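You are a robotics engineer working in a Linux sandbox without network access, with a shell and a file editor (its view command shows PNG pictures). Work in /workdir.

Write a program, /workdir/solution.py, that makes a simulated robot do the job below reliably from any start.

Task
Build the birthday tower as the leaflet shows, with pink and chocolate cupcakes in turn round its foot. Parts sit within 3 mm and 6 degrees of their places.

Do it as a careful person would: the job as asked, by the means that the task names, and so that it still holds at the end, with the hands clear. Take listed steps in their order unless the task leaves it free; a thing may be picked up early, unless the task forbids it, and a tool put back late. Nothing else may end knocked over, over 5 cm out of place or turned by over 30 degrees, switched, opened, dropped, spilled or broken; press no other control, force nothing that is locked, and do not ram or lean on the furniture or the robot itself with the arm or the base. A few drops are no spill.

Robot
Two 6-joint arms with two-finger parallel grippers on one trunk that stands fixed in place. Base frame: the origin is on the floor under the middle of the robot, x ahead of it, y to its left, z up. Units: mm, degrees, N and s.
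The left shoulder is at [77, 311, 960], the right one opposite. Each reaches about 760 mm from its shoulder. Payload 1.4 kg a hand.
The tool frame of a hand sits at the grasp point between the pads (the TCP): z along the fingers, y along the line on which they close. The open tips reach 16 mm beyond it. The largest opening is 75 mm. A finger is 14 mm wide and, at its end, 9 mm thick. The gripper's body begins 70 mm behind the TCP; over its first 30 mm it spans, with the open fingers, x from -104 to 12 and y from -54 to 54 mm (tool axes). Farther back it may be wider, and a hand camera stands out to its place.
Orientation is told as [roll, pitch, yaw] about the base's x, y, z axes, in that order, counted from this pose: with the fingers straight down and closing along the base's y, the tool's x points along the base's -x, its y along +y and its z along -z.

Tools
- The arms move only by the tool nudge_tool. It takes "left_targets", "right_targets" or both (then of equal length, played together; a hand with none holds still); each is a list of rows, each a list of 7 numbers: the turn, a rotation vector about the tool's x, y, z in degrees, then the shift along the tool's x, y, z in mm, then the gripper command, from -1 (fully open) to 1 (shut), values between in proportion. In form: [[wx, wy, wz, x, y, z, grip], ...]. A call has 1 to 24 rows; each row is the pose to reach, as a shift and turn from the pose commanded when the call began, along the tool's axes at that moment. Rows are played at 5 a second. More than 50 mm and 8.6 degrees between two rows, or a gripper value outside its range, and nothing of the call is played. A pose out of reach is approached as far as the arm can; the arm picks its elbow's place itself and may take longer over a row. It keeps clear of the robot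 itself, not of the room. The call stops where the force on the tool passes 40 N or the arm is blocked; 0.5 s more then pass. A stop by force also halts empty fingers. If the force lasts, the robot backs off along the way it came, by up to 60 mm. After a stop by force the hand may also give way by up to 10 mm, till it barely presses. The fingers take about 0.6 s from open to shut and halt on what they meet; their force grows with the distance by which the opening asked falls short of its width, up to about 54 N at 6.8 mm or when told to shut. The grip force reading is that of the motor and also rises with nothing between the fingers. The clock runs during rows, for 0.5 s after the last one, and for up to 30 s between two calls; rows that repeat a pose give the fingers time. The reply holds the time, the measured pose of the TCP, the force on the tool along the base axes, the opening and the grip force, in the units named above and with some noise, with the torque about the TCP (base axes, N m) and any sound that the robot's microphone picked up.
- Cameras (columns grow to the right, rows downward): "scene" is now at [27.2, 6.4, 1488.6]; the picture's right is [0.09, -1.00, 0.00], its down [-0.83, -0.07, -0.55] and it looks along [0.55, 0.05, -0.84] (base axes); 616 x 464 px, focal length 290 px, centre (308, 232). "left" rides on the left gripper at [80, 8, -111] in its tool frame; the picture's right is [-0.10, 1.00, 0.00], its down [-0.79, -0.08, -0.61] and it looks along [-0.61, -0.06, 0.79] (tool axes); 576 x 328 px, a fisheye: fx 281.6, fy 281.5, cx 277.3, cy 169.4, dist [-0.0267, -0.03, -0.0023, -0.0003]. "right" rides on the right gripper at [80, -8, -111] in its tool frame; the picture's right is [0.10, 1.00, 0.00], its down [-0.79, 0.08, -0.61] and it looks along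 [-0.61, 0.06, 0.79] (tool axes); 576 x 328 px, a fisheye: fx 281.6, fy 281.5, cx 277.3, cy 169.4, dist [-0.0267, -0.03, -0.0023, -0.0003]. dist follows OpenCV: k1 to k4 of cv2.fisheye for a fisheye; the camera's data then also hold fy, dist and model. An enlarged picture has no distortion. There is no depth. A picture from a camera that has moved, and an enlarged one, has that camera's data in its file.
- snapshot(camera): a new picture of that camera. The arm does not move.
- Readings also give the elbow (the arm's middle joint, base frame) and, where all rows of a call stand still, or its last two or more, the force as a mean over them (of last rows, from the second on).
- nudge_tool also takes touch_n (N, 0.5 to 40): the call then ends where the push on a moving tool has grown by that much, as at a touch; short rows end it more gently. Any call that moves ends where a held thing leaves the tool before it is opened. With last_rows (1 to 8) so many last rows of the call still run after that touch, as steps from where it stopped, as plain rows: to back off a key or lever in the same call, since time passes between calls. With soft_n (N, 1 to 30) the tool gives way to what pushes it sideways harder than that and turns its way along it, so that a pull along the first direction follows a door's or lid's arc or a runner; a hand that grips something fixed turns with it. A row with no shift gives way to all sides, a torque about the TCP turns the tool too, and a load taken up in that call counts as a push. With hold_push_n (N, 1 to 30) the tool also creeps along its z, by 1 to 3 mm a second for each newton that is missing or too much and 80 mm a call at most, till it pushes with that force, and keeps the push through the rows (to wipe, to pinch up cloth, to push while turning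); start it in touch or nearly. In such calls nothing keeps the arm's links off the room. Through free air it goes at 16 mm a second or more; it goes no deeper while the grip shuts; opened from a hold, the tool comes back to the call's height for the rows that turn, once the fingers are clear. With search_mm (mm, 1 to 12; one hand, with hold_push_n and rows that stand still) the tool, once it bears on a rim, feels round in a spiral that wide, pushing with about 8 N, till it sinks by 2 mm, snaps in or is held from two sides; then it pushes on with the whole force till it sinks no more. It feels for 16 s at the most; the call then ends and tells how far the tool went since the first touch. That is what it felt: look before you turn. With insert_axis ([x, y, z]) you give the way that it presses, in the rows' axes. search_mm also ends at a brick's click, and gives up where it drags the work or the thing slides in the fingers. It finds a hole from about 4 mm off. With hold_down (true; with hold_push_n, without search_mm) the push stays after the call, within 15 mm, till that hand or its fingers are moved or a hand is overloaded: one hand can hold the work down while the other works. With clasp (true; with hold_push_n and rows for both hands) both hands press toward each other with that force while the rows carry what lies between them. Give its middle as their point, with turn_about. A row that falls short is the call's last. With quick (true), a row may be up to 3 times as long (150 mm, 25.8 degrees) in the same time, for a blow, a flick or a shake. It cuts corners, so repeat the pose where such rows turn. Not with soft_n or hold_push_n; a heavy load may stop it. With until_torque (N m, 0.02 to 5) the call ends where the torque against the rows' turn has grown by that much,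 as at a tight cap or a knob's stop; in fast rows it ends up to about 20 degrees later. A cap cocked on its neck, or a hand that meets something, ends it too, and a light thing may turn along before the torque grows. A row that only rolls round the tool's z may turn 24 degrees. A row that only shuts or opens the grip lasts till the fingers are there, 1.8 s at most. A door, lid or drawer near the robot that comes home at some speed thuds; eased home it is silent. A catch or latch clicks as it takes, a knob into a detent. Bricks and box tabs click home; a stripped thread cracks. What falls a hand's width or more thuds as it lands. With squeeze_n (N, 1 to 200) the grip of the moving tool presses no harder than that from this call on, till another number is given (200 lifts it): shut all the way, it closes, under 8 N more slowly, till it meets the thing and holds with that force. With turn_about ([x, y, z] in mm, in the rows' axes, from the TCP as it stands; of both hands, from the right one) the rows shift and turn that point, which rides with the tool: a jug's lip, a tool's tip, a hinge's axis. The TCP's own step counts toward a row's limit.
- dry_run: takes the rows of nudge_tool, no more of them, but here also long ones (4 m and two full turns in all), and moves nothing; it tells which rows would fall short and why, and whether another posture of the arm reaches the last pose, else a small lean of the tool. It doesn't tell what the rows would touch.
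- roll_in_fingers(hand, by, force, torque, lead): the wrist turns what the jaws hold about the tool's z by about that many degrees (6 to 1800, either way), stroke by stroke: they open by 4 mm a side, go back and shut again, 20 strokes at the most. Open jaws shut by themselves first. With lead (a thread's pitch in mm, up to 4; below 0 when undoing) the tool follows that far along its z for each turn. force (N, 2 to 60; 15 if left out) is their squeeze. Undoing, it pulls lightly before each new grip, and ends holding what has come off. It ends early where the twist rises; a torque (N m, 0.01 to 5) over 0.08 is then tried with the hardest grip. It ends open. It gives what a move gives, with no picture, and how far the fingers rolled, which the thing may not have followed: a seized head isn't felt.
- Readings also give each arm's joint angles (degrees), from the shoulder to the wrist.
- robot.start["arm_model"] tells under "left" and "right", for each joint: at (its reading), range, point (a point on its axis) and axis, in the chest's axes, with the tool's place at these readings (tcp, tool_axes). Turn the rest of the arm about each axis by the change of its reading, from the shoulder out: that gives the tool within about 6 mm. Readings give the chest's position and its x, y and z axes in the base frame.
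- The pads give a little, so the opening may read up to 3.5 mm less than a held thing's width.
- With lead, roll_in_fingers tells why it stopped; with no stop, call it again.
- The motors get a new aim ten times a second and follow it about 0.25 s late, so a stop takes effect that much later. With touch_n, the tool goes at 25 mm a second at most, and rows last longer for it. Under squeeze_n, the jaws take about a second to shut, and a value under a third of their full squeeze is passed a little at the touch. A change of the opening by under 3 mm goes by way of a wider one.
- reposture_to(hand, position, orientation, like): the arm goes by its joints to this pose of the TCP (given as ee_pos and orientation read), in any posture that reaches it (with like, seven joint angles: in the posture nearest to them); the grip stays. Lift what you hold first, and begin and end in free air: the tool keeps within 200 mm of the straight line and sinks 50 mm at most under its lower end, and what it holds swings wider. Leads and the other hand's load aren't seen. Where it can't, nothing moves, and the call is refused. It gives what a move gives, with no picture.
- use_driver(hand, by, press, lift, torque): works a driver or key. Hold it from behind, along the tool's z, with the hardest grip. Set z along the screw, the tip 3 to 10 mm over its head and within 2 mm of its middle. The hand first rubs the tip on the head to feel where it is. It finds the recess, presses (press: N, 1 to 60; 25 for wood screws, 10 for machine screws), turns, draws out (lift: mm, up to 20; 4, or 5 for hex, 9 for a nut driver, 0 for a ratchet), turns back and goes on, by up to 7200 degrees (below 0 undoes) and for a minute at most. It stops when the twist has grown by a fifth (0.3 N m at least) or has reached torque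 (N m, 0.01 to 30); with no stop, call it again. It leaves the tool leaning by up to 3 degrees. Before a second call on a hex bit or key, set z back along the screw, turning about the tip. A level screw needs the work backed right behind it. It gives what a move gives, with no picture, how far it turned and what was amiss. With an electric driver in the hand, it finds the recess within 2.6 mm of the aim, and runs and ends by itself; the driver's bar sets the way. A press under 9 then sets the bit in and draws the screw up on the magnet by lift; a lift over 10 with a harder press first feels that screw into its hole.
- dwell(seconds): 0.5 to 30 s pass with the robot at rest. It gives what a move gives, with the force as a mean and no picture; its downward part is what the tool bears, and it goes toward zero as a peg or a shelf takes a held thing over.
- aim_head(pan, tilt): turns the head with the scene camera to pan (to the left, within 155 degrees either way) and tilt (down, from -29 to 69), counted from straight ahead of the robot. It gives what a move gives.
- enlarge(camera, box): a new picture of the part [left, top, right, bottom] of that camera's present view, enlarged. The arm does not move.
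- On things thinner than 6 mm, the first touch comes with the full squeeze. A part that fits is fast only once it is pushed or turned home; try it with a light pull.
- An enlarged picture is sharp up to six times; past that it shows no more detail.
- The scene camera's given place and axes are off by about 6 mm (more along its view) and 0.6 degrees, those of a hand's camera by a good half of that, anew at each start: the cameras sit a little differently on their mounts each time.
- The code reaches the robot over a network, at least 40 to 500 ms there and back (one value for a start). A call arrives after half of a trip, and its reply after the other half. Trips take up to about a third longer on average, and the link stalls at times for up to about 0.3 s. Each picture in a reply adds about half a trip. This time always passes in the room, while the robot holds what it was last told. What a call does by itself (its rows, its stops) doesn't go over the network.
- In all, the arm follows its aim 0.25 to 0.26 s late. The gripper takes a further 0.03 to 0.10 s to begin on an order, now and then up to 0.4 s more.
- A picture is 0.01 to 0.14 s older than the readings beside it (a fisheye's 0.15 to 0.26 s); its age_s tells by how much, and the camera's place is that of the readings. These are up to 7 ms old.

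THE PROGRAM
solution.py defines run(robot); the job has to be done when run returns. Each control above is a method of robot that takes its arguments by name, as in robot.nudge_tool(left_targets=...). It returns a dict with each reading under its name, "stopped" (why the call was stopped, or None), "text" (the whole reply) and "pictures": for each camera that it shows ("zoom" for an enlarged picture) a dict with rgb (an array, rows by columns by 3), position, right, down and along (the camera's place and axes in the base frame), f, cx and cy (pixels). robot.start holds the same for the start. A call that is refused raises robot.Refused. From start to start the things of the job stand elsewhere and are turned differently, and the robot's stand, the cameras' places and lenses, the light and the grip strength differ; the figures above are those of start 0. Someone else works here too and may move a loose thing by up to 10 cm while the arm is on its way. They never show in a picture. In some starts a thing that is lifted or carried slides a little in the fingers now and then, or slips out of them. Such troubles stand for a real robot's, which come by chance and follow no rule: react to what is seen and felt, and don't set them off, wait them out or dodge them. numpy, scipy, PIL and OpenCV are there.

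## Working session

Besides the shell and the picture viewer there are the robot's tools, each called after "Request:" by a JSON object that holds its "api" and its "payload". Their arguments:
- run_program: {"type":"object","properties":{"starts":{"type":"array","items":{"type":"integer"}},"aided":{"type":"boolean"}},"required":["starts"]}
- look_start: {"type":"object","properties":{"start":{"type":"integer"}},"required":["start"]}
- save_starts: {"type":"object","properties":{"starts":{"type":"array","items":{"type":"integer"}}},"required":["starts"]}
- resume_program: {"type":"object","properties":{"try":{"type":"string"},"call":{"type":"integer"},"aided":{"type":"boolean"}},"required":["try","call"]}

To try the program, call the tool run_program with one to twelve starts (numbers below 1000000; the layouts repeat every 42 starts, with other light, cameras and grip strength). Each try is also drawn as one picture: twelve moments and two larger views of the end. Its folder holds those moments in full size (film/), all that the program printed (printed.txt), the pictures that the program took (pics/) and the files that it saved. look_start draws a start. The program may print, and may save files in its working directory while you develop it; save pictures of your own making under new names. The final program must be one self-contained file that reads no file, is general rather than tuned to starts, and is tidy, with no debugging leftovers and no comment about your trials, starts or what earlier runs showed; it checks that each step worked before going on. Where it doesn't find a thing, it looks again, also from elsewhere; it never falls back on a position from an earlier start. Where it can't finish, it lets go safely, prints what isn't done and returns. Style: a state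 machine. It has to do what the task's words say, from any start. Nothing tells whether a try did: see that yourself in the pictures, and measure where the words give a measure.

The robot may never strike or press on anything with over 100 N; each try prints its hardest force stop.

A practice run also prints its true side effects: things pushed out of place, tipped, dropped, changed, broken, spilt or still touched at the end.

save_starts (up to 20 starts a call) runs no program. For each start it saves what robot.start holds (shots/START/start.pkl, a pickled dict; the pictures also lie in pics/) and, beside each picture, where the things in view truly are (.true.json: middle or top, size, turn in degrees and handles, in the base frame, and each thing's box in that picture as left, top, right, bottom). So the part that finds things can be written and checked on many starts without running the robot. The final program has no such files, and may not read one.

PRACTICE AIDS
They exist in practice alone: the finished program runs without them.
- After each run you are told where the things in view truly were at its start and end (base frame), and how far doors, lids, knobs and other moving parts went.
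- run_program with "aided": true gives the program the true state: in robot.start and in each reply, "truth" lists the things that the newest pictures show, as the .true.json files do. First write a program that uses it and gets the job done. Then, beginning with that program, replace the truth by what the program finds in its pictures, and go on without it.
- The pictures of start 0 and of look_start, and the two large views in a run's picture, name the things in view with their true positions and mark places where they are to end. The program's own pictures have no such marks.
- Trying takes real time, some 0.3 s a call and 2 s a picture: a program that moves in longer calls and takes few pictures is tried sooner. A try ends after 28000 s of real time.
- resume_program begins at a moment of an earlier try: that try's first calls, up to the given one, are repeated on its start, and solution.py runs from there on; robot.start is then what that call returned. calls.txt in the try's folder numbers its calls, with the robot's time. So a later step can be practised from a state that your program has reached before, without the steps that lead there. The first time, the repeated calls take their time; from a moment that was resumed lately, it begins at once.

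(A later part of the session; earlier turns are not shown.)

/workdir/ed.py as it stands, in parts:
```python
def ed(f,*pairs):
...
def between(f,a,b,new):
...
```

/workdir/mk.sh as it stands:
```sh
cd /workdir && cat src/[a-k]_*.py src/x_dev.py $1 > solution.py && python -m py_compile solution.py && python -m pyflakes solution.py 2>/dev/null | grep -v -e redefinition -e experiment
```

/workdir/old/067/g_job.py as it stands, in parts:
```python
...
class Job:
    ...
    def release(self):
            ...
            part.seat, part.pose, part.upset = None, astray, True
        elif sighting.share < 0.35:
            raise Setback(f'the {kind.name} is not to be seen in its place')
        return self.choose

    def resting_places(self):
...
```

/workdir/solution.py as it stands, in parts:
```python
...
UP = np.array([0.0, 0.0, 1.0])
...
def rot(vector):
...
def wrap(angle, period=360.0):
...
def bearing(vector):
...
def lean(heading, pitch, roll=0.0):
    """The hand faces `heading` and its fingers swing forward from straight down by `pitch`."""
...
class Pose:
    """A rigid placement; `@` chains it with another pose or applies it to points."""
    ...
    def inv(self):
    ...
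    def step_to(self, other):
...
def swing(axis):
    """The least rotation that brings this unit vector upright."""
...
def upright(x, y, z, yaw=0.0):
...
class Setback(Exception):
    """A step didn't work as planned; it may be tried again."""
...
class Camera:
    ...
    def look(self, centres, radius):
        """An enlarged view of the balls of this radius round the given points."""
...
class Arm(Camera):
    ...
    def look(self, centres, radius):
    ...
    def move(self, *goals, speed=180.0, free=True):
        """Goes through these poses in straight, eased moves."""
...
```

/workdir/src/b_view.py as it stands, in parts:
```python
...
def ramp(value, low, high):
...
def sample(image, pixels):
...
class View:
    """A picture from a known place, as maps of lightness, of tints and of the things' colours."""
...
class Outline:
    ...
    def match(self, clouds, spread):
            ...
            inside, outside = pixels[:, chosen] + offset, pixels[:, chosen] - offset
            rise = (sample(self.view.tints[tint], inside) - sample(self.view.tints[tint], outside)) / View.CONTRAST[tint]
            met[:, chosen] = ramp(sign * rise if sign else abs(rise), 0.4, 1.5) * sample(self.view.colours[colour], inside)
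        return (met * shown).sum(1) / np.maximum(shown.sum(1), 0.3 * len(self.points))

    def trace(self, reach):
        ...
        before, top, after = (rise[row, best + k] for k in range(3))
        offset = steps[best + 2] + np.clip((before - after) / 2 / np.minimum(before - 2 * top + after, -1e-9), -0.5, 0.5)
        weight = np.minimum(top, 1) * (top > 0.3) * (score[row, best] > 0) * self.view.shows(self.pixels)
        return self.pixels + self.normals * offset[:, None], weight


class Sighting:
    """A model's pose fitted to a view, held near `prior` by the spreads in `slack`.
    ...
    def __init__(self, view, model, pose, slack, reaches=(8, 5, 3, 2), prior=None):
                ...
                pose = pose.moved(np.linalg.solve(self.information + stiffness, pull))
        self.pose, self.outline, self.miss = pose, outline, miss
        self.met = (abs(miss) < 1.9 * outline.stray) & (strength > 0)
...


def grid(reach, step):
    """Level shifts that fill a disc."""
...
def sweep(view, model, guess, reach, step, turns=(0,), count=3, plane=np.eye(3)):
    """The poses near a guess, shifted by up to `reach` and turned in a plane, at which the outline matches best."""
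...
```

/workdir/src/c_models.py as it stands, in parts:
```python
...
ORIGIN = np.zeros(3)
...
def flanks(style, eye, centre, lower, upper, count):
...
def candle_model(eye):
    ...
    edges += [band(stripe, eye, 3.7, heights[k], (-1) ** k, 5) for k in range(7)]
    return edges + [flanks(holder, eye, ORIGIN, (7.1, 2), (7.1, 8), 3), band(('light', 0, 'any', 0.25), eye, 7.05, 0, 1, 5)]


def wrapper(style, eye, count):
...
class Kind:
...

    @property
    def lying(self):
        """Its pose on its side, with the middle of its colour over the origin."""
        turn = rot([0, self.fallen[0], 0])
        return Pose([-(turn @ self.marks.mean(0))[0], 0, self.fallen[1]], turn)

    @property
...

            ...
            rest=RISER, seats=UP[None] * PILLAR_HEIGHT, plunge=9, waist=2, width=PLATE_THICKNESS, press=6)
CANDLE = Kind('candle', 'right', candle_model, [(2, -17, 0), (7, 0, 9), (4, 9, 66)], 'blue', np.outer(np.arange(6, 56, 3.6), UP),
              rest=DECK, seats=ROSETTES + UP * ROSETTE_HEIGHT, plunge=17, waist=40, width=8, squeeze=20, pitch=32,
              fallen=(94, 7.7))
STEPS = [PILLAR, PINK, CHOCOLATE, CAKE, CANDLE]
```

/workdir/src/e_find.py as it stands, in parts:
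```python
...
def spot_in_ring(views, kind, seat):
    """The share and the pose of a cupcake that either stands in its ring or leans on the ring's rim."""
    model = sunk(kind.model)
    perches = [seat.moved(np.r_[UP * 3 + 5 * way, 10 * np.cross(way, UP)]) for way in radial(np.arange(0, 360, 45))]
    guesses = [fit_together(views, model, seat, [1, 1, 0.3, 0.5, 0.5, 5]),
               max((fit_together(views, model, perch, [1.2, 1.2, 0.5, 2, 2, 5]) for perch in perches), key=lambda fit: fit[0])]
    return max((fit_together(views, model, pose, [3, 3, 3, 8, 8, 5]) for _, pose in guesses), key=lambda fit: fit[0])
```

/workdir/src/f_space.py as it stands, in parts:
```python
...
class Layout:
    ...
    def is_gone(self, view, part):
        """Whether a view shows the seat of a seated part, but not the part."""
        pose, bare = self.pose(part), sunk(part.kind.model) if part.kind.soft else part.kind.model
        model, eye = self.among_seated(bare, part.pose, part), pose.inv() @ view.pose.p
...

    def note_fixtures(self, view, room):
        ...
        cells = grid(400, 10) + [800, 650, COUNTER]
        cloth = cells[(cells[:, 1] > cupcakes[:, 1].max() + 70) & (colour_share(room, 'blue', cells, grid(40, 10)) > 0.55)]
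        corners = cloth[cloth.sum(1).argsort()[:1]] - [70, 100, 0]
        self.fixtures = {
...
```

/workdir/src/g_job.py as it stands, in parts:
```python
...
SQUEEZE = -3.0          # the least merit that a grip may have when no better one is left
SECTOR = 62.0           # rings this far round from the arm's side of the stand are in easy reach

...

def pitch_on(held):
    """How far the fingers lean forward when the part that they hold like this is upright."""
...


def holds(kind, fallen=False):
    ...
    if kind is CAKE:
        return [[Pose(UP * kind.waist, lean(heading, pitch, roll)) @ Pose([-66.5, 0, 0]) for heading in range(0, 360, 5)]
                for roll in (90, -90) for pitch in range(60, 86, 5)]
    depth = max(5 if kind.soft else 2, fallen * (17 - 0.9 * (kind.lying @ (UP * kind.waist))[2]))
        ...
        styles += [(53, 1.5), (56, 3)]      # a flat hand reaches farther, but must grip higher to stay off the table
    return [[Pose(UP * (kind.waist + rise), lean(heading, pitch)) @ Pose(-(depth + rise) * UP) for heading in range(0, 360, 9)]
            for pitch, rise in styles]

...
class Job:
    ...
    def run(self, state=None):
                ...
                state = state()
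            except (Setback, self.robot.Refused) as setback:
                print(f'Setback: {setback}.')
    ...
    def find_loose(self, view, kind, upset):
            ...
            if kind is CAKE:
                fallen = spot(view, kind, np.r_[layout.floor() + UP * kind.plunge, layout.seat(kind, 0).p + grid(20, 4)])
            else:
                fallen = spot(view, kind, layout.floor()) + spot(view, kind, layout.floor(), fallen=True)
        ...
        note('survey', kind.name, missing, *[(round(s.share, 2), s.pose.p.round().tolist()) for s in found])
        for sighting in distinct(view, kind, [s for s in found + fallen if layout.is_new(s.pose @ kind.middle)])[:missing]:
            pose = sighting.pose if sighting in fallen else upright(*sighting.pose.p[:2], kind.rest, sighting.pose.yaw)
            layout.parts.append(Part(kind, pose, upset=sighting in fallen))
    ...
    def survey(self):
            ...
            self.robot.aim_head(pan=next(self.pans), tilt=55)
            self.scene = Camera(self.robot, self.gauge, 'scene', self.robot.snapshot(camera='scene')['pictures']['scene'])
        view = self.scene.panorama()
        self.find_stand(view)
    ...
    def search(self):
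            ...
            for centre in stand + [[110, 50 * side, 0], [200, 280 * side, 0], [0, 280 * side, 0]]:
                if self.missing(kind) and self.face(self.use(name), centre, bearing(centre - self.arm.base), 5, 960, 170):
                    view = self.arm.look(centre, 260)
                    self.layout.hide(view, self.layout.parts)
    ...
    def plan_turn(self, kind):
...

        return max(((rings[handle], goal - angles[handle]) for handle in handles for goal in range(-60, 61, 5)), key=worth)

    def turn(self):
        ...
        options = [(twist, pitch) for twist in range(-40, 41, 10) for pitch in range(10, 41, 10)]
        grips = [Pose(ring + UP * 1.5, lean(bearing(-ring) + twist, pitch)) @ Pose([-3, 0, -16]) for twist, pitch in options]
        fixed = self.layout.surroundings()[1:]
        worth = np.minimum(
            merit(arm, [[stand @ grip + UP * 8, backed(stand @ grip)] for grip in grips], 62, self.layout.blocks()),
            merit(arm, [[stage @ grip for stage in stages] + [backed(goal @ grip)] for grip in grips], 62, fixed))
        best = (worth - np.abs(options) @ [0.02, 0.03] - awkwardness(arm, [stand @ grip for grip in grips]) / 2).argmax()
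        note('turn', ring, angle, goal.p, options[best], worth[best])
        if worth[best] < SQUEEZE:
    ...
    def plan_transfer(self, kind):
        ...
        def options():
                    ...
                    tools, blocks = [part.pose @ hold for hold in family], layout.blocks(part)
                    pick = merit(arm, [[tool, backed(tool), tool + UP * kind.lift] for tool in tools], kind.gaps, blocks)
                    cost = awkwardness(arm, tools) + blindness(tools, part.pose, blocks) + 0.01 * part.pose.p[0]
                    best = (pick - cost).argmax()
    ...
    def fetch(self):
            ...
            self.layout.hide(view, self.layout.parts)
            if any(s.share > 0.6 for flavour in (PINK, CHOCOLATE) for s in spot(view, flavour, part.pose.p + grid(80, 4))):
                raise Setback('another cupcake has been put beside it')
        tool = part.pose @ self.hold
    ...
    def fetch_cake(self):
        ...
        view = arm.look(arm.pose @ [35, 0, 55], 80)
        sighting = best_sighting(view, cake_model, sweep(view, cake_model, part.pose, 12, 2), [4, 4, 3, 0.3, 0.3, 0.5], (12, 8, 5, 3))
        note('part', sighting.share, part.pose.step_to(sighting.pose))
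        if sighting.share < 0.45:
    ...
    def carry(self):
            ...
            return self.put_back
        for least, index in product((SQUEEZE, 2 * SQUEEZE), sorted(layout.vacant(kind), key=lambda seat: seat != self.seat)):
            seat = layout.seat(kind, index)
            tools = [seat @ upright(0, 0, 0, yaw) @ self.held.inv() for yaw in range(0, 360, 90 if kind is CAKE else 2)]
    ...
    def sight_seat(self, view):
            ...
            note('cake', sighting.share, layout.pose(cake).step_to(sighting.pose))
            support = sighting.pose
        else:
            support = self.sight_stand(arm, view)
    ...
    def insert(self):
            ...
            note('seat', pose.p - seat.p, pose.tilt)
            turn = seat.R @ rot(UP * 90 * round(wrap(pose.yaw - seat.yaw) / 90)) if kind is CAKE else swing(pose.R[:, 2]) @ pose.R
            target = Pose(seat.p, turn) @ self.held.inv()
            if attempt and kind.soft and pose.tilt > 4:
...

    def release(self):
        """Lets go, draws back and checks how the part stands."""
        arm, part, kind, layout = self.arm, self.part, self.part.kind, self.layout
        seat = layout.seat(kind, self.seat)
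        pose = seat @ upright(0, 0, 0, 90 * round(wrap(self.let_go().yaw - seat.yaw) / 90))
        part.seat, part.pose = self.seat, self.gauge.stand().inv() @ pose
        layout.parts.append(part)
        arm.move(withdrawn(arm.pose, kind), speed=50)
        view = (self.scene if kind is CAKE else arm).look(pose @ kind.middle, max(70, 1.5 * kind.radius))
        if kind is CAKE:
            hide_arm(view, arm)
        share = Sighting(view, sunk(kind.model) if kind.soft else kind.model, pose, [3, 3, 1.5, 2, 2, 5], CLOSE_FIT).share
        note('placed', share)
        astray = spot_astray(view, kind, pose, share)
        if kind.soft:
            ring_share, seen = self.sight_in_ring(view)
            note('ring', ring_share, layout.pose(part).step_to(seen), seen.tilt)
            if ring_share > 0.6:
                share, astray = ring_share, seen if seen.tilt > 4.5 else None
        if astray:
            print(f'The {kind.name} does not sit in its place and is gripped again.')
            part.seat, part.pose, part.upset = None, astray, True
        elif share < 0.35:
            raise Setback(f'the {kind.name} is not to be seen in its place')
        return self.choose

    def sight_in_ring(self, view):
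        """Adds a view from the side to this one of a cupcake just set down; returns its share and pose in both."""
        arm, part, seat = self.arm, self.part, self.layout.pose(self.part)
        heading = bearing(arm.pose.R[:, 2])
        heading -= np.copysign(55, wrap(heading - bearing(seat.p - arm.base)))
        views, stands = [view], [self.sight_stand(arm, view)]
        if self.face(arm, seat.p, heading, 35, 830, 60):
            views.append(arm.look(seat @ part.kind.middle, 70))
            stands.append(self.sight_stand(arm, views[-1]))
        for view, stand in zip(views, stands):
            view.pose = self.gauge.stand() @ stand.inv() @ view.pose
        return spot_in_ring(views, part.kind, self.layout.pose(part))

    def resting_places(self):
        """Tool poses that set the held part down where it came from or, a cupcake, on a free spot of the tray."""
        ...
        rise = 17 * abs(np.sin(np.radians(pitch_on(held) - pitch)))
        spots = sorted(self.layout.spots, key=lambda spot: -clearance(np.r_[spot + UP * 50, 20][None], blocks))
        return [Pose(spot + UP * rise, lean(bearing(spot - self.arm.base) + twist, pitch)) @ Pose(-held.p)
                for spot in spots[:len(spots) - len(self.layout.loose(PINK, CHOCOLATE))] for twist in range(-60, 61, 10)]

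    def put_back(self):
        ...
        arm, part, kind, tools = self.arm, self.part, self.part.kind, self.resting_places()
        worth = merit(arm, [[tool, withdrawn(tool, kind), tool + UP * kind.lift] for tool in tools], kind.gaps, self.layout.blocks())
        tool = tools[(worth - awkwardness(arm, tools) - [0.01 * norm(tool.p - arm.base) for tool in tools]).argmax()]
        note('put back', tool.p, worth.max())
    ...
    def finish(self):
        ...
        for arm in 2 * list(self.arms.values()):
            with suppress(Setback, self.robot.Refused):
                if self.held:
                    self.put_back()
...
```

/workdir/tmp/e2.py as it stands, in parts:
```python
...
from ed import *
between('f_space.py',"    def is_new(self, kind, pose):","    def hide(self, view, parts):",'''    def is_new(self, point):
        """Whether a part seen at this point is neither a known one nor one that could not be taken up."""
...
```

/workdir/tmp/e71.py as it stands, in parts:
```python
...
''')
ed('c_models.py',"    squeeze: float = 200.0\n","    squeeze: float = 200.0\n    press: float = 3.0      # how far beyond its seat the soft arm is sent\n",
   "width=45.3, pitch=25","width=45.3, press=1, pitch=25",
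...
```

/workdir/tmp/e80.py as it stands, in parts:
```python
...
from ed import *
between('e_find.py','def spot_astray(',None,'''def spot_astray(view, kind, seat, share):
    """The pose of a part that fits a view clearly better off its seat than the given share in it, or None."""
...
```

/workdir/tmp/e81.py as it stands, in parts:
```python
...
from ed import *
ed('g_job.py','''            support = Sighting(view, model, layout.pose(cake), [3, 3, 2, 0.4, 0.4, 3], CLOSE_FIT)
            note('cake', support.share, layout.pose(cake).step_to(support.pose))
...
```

```bash
cd /workdir; cat > tmp/e82.py <<'EOF'
import sys;sys.path.insert(0,'/workdir')
from ed import *
ed('b_view.py','self.pose, self.outline, self.miss = pose, outline, miss','self.pose, self.outline = pose, outline',
'''            rise = (sample(self.view.tints[tint], inside) - sample(self.view.tints[tint], outside)) / View.CONTRAST[tint]
            met[:, chosen] = ramp(sign * rise if sign else abs(rise), 0.4, 1.5) * sample(self.view.colours[colour], inside)
''','''            image, gate = self.view.tints[tint], sample(self.view.colours[colour], inside)
            rise = (sample(image, inside) - sample(image, outside)) / View.CONTRAST[tint]
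            met[:, chosen] = ramp(sign * rise if sign else abs(rise), 0.4, 1.5) * gate
''',
'''        offset = steps[best + 2] + np.clip((before - after) / 2 / np.minimum(before - 2 * top + after, -1e-9), -0.5, 0.5)
''','''        bend = np.minimum(before - 2 * top + after, -1e-9)
        offset = steps[best + 2] + np.clip((before - after) / 2 / bend, -0.5, 0.5)
''')
ed('c_models.py','''    return edges + [flanks(holder, eye, ORIGIN, (7.1, 2), (7.1, 8), 3), band(('light', 0, 'any', 0.25), eye, 7.05, 0, 1, 5)]
''','''    return edges + [flanks(holder, eye, ORIGIN, (7.1, 2), (7.1, 8), 3),
                    band(('light', 0, 'any', 0.25), eye, 7.05, 0, 1, 5)]
''',
'''CANDLE = Kind('candle', 'right', candle_model, [(2, -17, 0), (7, 0, 9), (4, 9, 66)], 'blue', np.outer(np.arange(6, 56, 3.6), UP),
''','''CANDLE = Kind('candle', 'right', candle_model, [(2, -17, 0), (7, 0, 9), (4, 9, 66)],
              'blue', np.outer(np.arange(6, 56, 3.6), UP),
''',
'''    @property
    def gaps(self):''','''    @property
    def seated_model(self):
        return sunk(self.model) if self.soft else self.model

    @property
    def gaps(self):''')
ed('e_find.py','''    guesses = [fit_together(views, model, seat, [1, 1, 0.3, 0.5, 0.5, 5]),
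               max((fit_together(views, model, perch, [1.2, 1.2, 0.5, 2, 2, 5]) for perch in perches), key=lambda fit: fit[0])]
    return max((fit_together(views, model, pose, [3, 3, 3, 8, 8, 5]) for _, pose in guesses), key=lambda fit: fit[0])
''','''    _, standing = best([seat], [1, 1, 0.3, 0.5, 0.5, 5])
    _, leaning = best(perches, [1.2, 1.2, 0.5, 2, 2, 5])
    return best([standing, leaning], [3, 3, 3, 8, 8, 5])
''',
'''    model = sunk(kind.model)
    perches =''','''    def best(guesses, slack):
        return max((fit_together(views, kind.seated_model, guess, slack) for guess in guesses), key=lambda fit: fit[0])

    perches =''')
ed('f_space.py','pose, bare = self.pose(part), sunk(part.kind.model) if part.kind.soft else part.kind.model','pose, bare = self.pose(part), part.kind.seated_model',
'''        cloth = cells[(cells[:, 1] > cupcakes[:, 1].max() + 70) & (colour_share(room, 'blue', cells, grid(40, 10)) > 0.55)]
''','''        blue = colour_share(room, 'blue', cells, grid(40, 10)) > 0.55
        cloth = cells[blue & (cells[:, 1] > cupcakes[:, 1].max() + 70)]
''')
ed('g_job.py',
'''        return [[Pose(UP * kind.waist, lean(heading, pitch, roll)) @ Pose([-66.5, 0, 0]) for heading in range(0, 360, 5)]
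                for roll in (90, -90) for pitch in range(60, 86, 5)]''',
'''        return [[Pose(UP * kind.waist, lean(heading, pitch, roll)) @ Pose([-66.5, 0, 0])
                 for heading in range(0, 360, 5)] for roll in (90, -90) for pitch in range(60, 86, 5)]''',
'''    return [[Pose(UP * (kind.waist + rise), lean(heading, pitch)) @ Pose(-(depth + rise) * UP) for heading in range(0, 360, 9)]
            for pitch, rise in styles]''',
'''    return [[Pose(UP * (kind.waist + rise), lean(heading, pitch)) @ Pose(-(depth + rise) * UP)
             for heading in range(0, 360, 9)] for pitch, rise in styles]''',
'''                fallen = spot(view, kind, np.r_[layout.floor() + UP * kind.plunge, layout.seat(kind, 0).p + grid(20, 4)])
''','''                on_pillars = layout.seat(kind, 0).p + grid(20, 4)
                fallen = spot(view, kind, np.r_[layout.floor() + UP * kind.plunge, on_pillars])
''',
'''        for sighting in distinct(view, kind, [s for s in found + fallen if layout.is_new(s.pose @ kind.middle)])[:missing]:
''','''        new = [sighting for sighting in found + fallen if layout.is_new(sighting.pose @ kind.middle)]
        for sighting in distinct(view, kind, new)[:missing]:
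''',
'''            self.scene = Camera(self.robot, self.gauge, 'scene', self.robot.snapshot(camera='scene')['pictures']['scene'])
''','''            picture = self.robot.snapshot(camera='scene')['pictures']['scene']
            self.scene = Camera(self.robot, self.gauge, 'scene', picture)
''',
'''                if self.missing(kind) and self.face(self.use(name), centre, bearing(centre - self.arm.base), 5, 960, 170):
''','''                heading = bearing(centre - self.arms[name].base)
                if self.missing(kind) and self.face(self.use(name), centre, heading, 5, 960, 170):
''',
'''        return max(((rings[handle], goal - angles[handle]) for handle in handles for goal in range(-60, 61, 5)), key=worth)
''','''        options = [(rings[handle], goal - angles[handle]) for handle in handles for goal in range(-60, 61, 5)]
        return max(options, key=worth)
''',
'''        grips = [Pose(ring + UP * 1.5, lean(bearing(-ring) + twist, pitch)) @ Pose([-3, 0, -16]) for twist, pitch in options]
''','''        grips = [Pose(ring + UP * 1.5, lean(bearing(-ring) + twist, pitch)) @ Pose([-3, 0, -16])
                 for twist, pitch in options]
''',
'''        best = (worth - np.abs(options) @ [0.02, 0.03] - awkwardness(arm, [stand @ grip for grip in grips]) / 2).argmax()
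''','''        cost = np.abs(options) @ [0.02, 0.03] + awkwardness(arm, [stand @ grip for grip in grips]) / 2
        best = (worth - cost).argmax()
''',
'''                    pick = merit(arm, [[tool, backed(tool), tool + UP * kind.lift] for tool in tools], kind.gaps, blocks)
''','''                    stations = [[tool, backed(tool), tool + UP * kind.lift] for tool in tools]
                    pick = merit(arm, stations, kind.gaps, blocks)
''',
'''            if any(s.share > 0.6 for flavour in (PINK, CHOCOLATE) for s in spot(view, flavour, part.pose.p + grid(80, 4))):
''','''            nearby = part.pose.p + grid(80, 4)
            if any(other.share > 0.6 for flavour in (PINK, CHOCOLATE) for other in spot(view, flavour, nearby)):
''',
'''        sighting = best_sighting(view, cake_model, sweep(view, cake_model, part.pose, 12, 2), [4, 4, 3, 0.3, 0.3, 0.5], (12, 8, 5, 3))
''','''        guesses = sweep(view, cake_model, part.pose, 12, 2)
        sighting = best_sighting(view, cake_model, guesses, [4, 4, 3, 0.3, 0.3, 0.5], (12, 8, 5, 3))
''',
'''        for least, index in product((SQUEEZE, 2 * SQUEEZE), sorted(layout.vacant(kind), key=lambda seat: seat != self.seat)):
''','''        seats = sorted(layout.vacant(kind), key=lambda seat: seat != self.seat)
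        for least, index in product((SQUEEZE, 2 * SQUEEZE), seats):
''',
'''            turn = seat.R @ rot(UP * 90 * round(wrap(pose.yaw - seat.yaw) / 90)) if kind is CAKE else swing(pose.R[:, 2]) @ pose.R
''','''            turn = squared(seat, pose).R if kind is CAKE else swing(pose.R[:, 2]) @ pose.R
''',
'''def pitch_on(held):''','''def squared(seat, pose):
    """The seat turned by as many right angles as bring it nearest to this pose."""
    return seat @ upright(0, 0, 0, 90 * round(wrap(pose.yaw - seat.yaw) / 90))


def pitch_on(held):''',
'''            support = sighting.pose
''','''            if sighting.share < 0.35:
                raise Setback('the cake is not where it was')
            support = sighting.pose
''',
'''        spots = sorted(self.layout.spots, key=lambda spot: -clearance(np.r_[spot + UP * 50, 20][None], blocks))
        return [Pose(spot + UP * rise, lean(bearing(spot - self.arm.base) + twist, pitch)) @ Pose(-held.p)
                for spot in spots[:len(spots) - len(self.layout.loose(PINK, CHOCOLATE))] for twist in range(-60, 61, 10)]
''','''        places = sorted(self.layout.spots, key=lambda place: -clearance(np.r_[place + UP * 50, 20][None], blocks))
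        free = places[:len(places) - len(self.layout.loose(PINK, CHOCOLATE))]
        return [Pose(place + UP * rise, lean(bearing(place - self.arm.base) + twist, pitch)) @ Pose(-held.p)
                for place in free for twist in range(-60, 61, 10)]
''',
'''        worth = merit(arm, [[tool, withdrawn(tool, kind), tool + UP * kind.lift] for tool in tools], kind.gaps, self.layout.blocks())
''','''        stations = [[tool, withdrawn(tool, kind), tool + UP * kind.lift] for tool in tools]
        worth = merit(arm, stations, kind.gaps, self.layout.blocks())
''',
'''            except (Setback, self.robot.Refused) as setback:''','''            except (Setback, self.robot.Refused, ValueError) as setback:''',
'''            with suppress(Setback, self.robot.Refused):
                if self.held:''','''            with suppress(Setback, self.robot.Refused, ValueError):
                if self.held:''')
between('g_job.py','    def release(self):','    def resting_places(self):','''    def release(self):
        """Lets go of the part in its seat and draws back."""
        part, kind, layout = self.part, self.part.kind, self.layout
        pose = squared(layout.seat(kind, self.seat), self.let_go())
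        part.seat, part.pose = self.seat, self.gauge.stand().inv() @ pose
        layout.parts.append(part)
        self.arm.move(withdrawn(self.arm.pose, kind), speed=50)
        return self.inspect

    def inspect(self):
        """Checks how the part that was just set down stands; one that is off its seat counts as loose again."""
        part, kind, pose = self.part, self.part.kind, self.layout.pose(self.part)
        view = (self.scene if kind is CAKE else self.arm).look(pose @ kind.middle, max(70, 1.5 * kind.radius))
        if kind is CAKE:
            hide_arm(view, self.arm)
        share = Sighting(view, kind.seated_model, pose, [3, 3, 1.5, 2, 2, 5], CLOSE_FIT).share
        note('placed', share)
        astray = spot_astray(view, kind, pose, share)
        if kind.soft:
            both, seen = self.sight_in_ring(view)
            note('ring', both, self.layout.pose(part).step_to(seen), seen.tilt)
            if both > 0.6:
                share, astray = both, seen if seen.tilt > PERCHED else None
        if astray:
            print(f'The {kind.name} does not sit in its place and is gripped again.')
            part.seat, part.pose, part.upset = None, astray, True
        elif share < 0.35:
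            raise Setback(f'the {kind.name} is not to be seen in its place')
        return self.choose

    def sight_in_ring(self, first):
        """Adds a view from the side to this one of a cupcake just set down; returns its share and pose in both."""
        arm, part, seat = self.arm, self.part, self.layout.pose(self.part)
        heading = bearing(arm.pose.R[:, 2])
        heading -= np.copysign(55, wrap(heading - bearing(seat.p - arm.base)))
        views, stands = [first], [self.sight_stand(arm, first)]
        if self.face(arm, seat.p, heading, 35, 830, 60):
            views.append(arm.look(seat @ part.kind.middle, 70))
            stands.append(self.sight_stand(arm, views[-1]))
        for view, stand in zip(views, stands):
            view.pose = self.gauge.stand() @ stand.inv() @ view.pose
        return spot_in_ring(views, part.kind, self.layout.pose(part))

''')
ed('g_job.py','''SECTOR = 62.0 ''','''PERCHED = 5.0           # a cupcake that leans by more than this rides on the rim of its ring
SECTOR = 62.0 ''')
EOF
python3 tmp/e82.py; python3 build.py; awk 'length>120{print FNR": "$0}' solution.py; grep -n "def inspect" -B12 -A45 solution.py | head -70; sh mk.sh
```

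```text
unused []
undefined set()
2033 lines; longest 120 ; over 125: 0
1924-        pose, self.held = arm.pose @ self.held, None
1925-        return pose
1926-
1927-    def release(self):
1928-        """Lets go of the part in its seat and draws back."""
1929-        part, kind, layout = self.part, self.part.kind, self.layout
1930-        pose = squared(layout.seat(kind, self.seat), self.let_go())
1931-        part.seat, part.pose = self.seat, self.gauge.stand().inv() @ pose
1932-        layout.parts.append(part)
1933-        self.arm.move(withdrawn(self.arm.pose, kind), speed=50)
1934-        return self.inspect
1935-
1936:    def inspect(self):
1937-        """Checks how the part that was just set down stands; one that is off its seat counts as loose again."""
1938-        part, kind, pose = self.part, self.part.kind, self.layout.pose(self.part)
1939-        view = (self.scene if kind is CAKE else self.arm).look(pose @ kind.middle, max(70, 1.5 * kind.radius))
1940-        if kind is CAKE:
1941-            hide_arm(view, self.arm)
1942-        share = Sighting(view, kind.seated_model, pose, [3, 3, 1.5, 2, 2, 5], CLOSE_FIT).share
1943-        astray = spot_astray(view, kind, pose, share)
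1944-        if kind.soft:
1945-            both, seen = self.sight_in_ring(view)
1946-            if both > 0.6:
1947-                share, astray = both, seen if seen.tilt > PERCHED else None
1948-        if astray:
1949-            print(f'The {kind.name} does not sit in its place and is gripped again.')
1950-            part.seat, part.pose, part.upset = None, astray, True
1951-        elif share < 0.35:
1952-            raise Setback(f'the {kind.name} is not to be seen in its place')
1953-        return self.choose
1954-
1955-    def sight_in_ring(self, first):
1956-        """Adds a view from the side to this one of a cupcake just set down; returns its share and pose in both."""
1957-        arm, part, seat = self.arm, self.part, self.layout.pose(self.part)
1958-        heading = bearing(arm.pose.R[:, 2])
1959-        heading -= np.copysign(55, wrap(heading - bearing(seat.p - arm.base)))
1960-        views, stands = [first], [self.sight_stand(arm, first)]
1961-        if self.face(arm, seat.p, heading, 35, 830, 60):
1962-            views.append(arm.look(seat @ part.kind.middle, 70))
1963-            stands.append(self.sight_stand(arm, views[-1]))
1964-        for view, stand in zip(views, stands):
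1965-            view.pose = self.gauge.stand() @ stand.inv() @ view.pose
1966-        return spot_in_ring(views, part.kind, self.layout.pose(part))
1967-
1968-    def resting_places(self):
1969-        """Tool poses that set the held part down where it came from or, a cupcake, on a free spot of the tray."""
1970-        part, held = self.part, self.held
1971-        if part.kind is CAKE:
1972-            return [part.pose @ self.hold]
1973-        if not part.kind.soft:
1974-            return [part.pose @ upright(0, 0, 0, yaw) @ held.inv() for yaw in range(0, 360, 10)]
1975-        # Set down with a lean, a cupcake rights itself.
1976-        pitch, blocks = np.clip(pitch_on(held), -30, 48), self.layout.blocks()
1977-        rise = 17 * abs(np.sin(np.radians(pitch_on(held) - pitch)))
1978-        places = sorted(self.layout.spots, key=lambda place: -clearance(np.r_[place + UP * 50, 20][None], blocks))
1979-        free = places[:len(places) - len(self.layout.loose(PINK, CHOCOLATE))]
1980-        return [Pose(place + UP * rise, lean(bearing(place - self.arm.base) + twist, pitch)) @ Pose(-held.p)
1981-                for place in free for twist in range(-60, 61, 10)]
```

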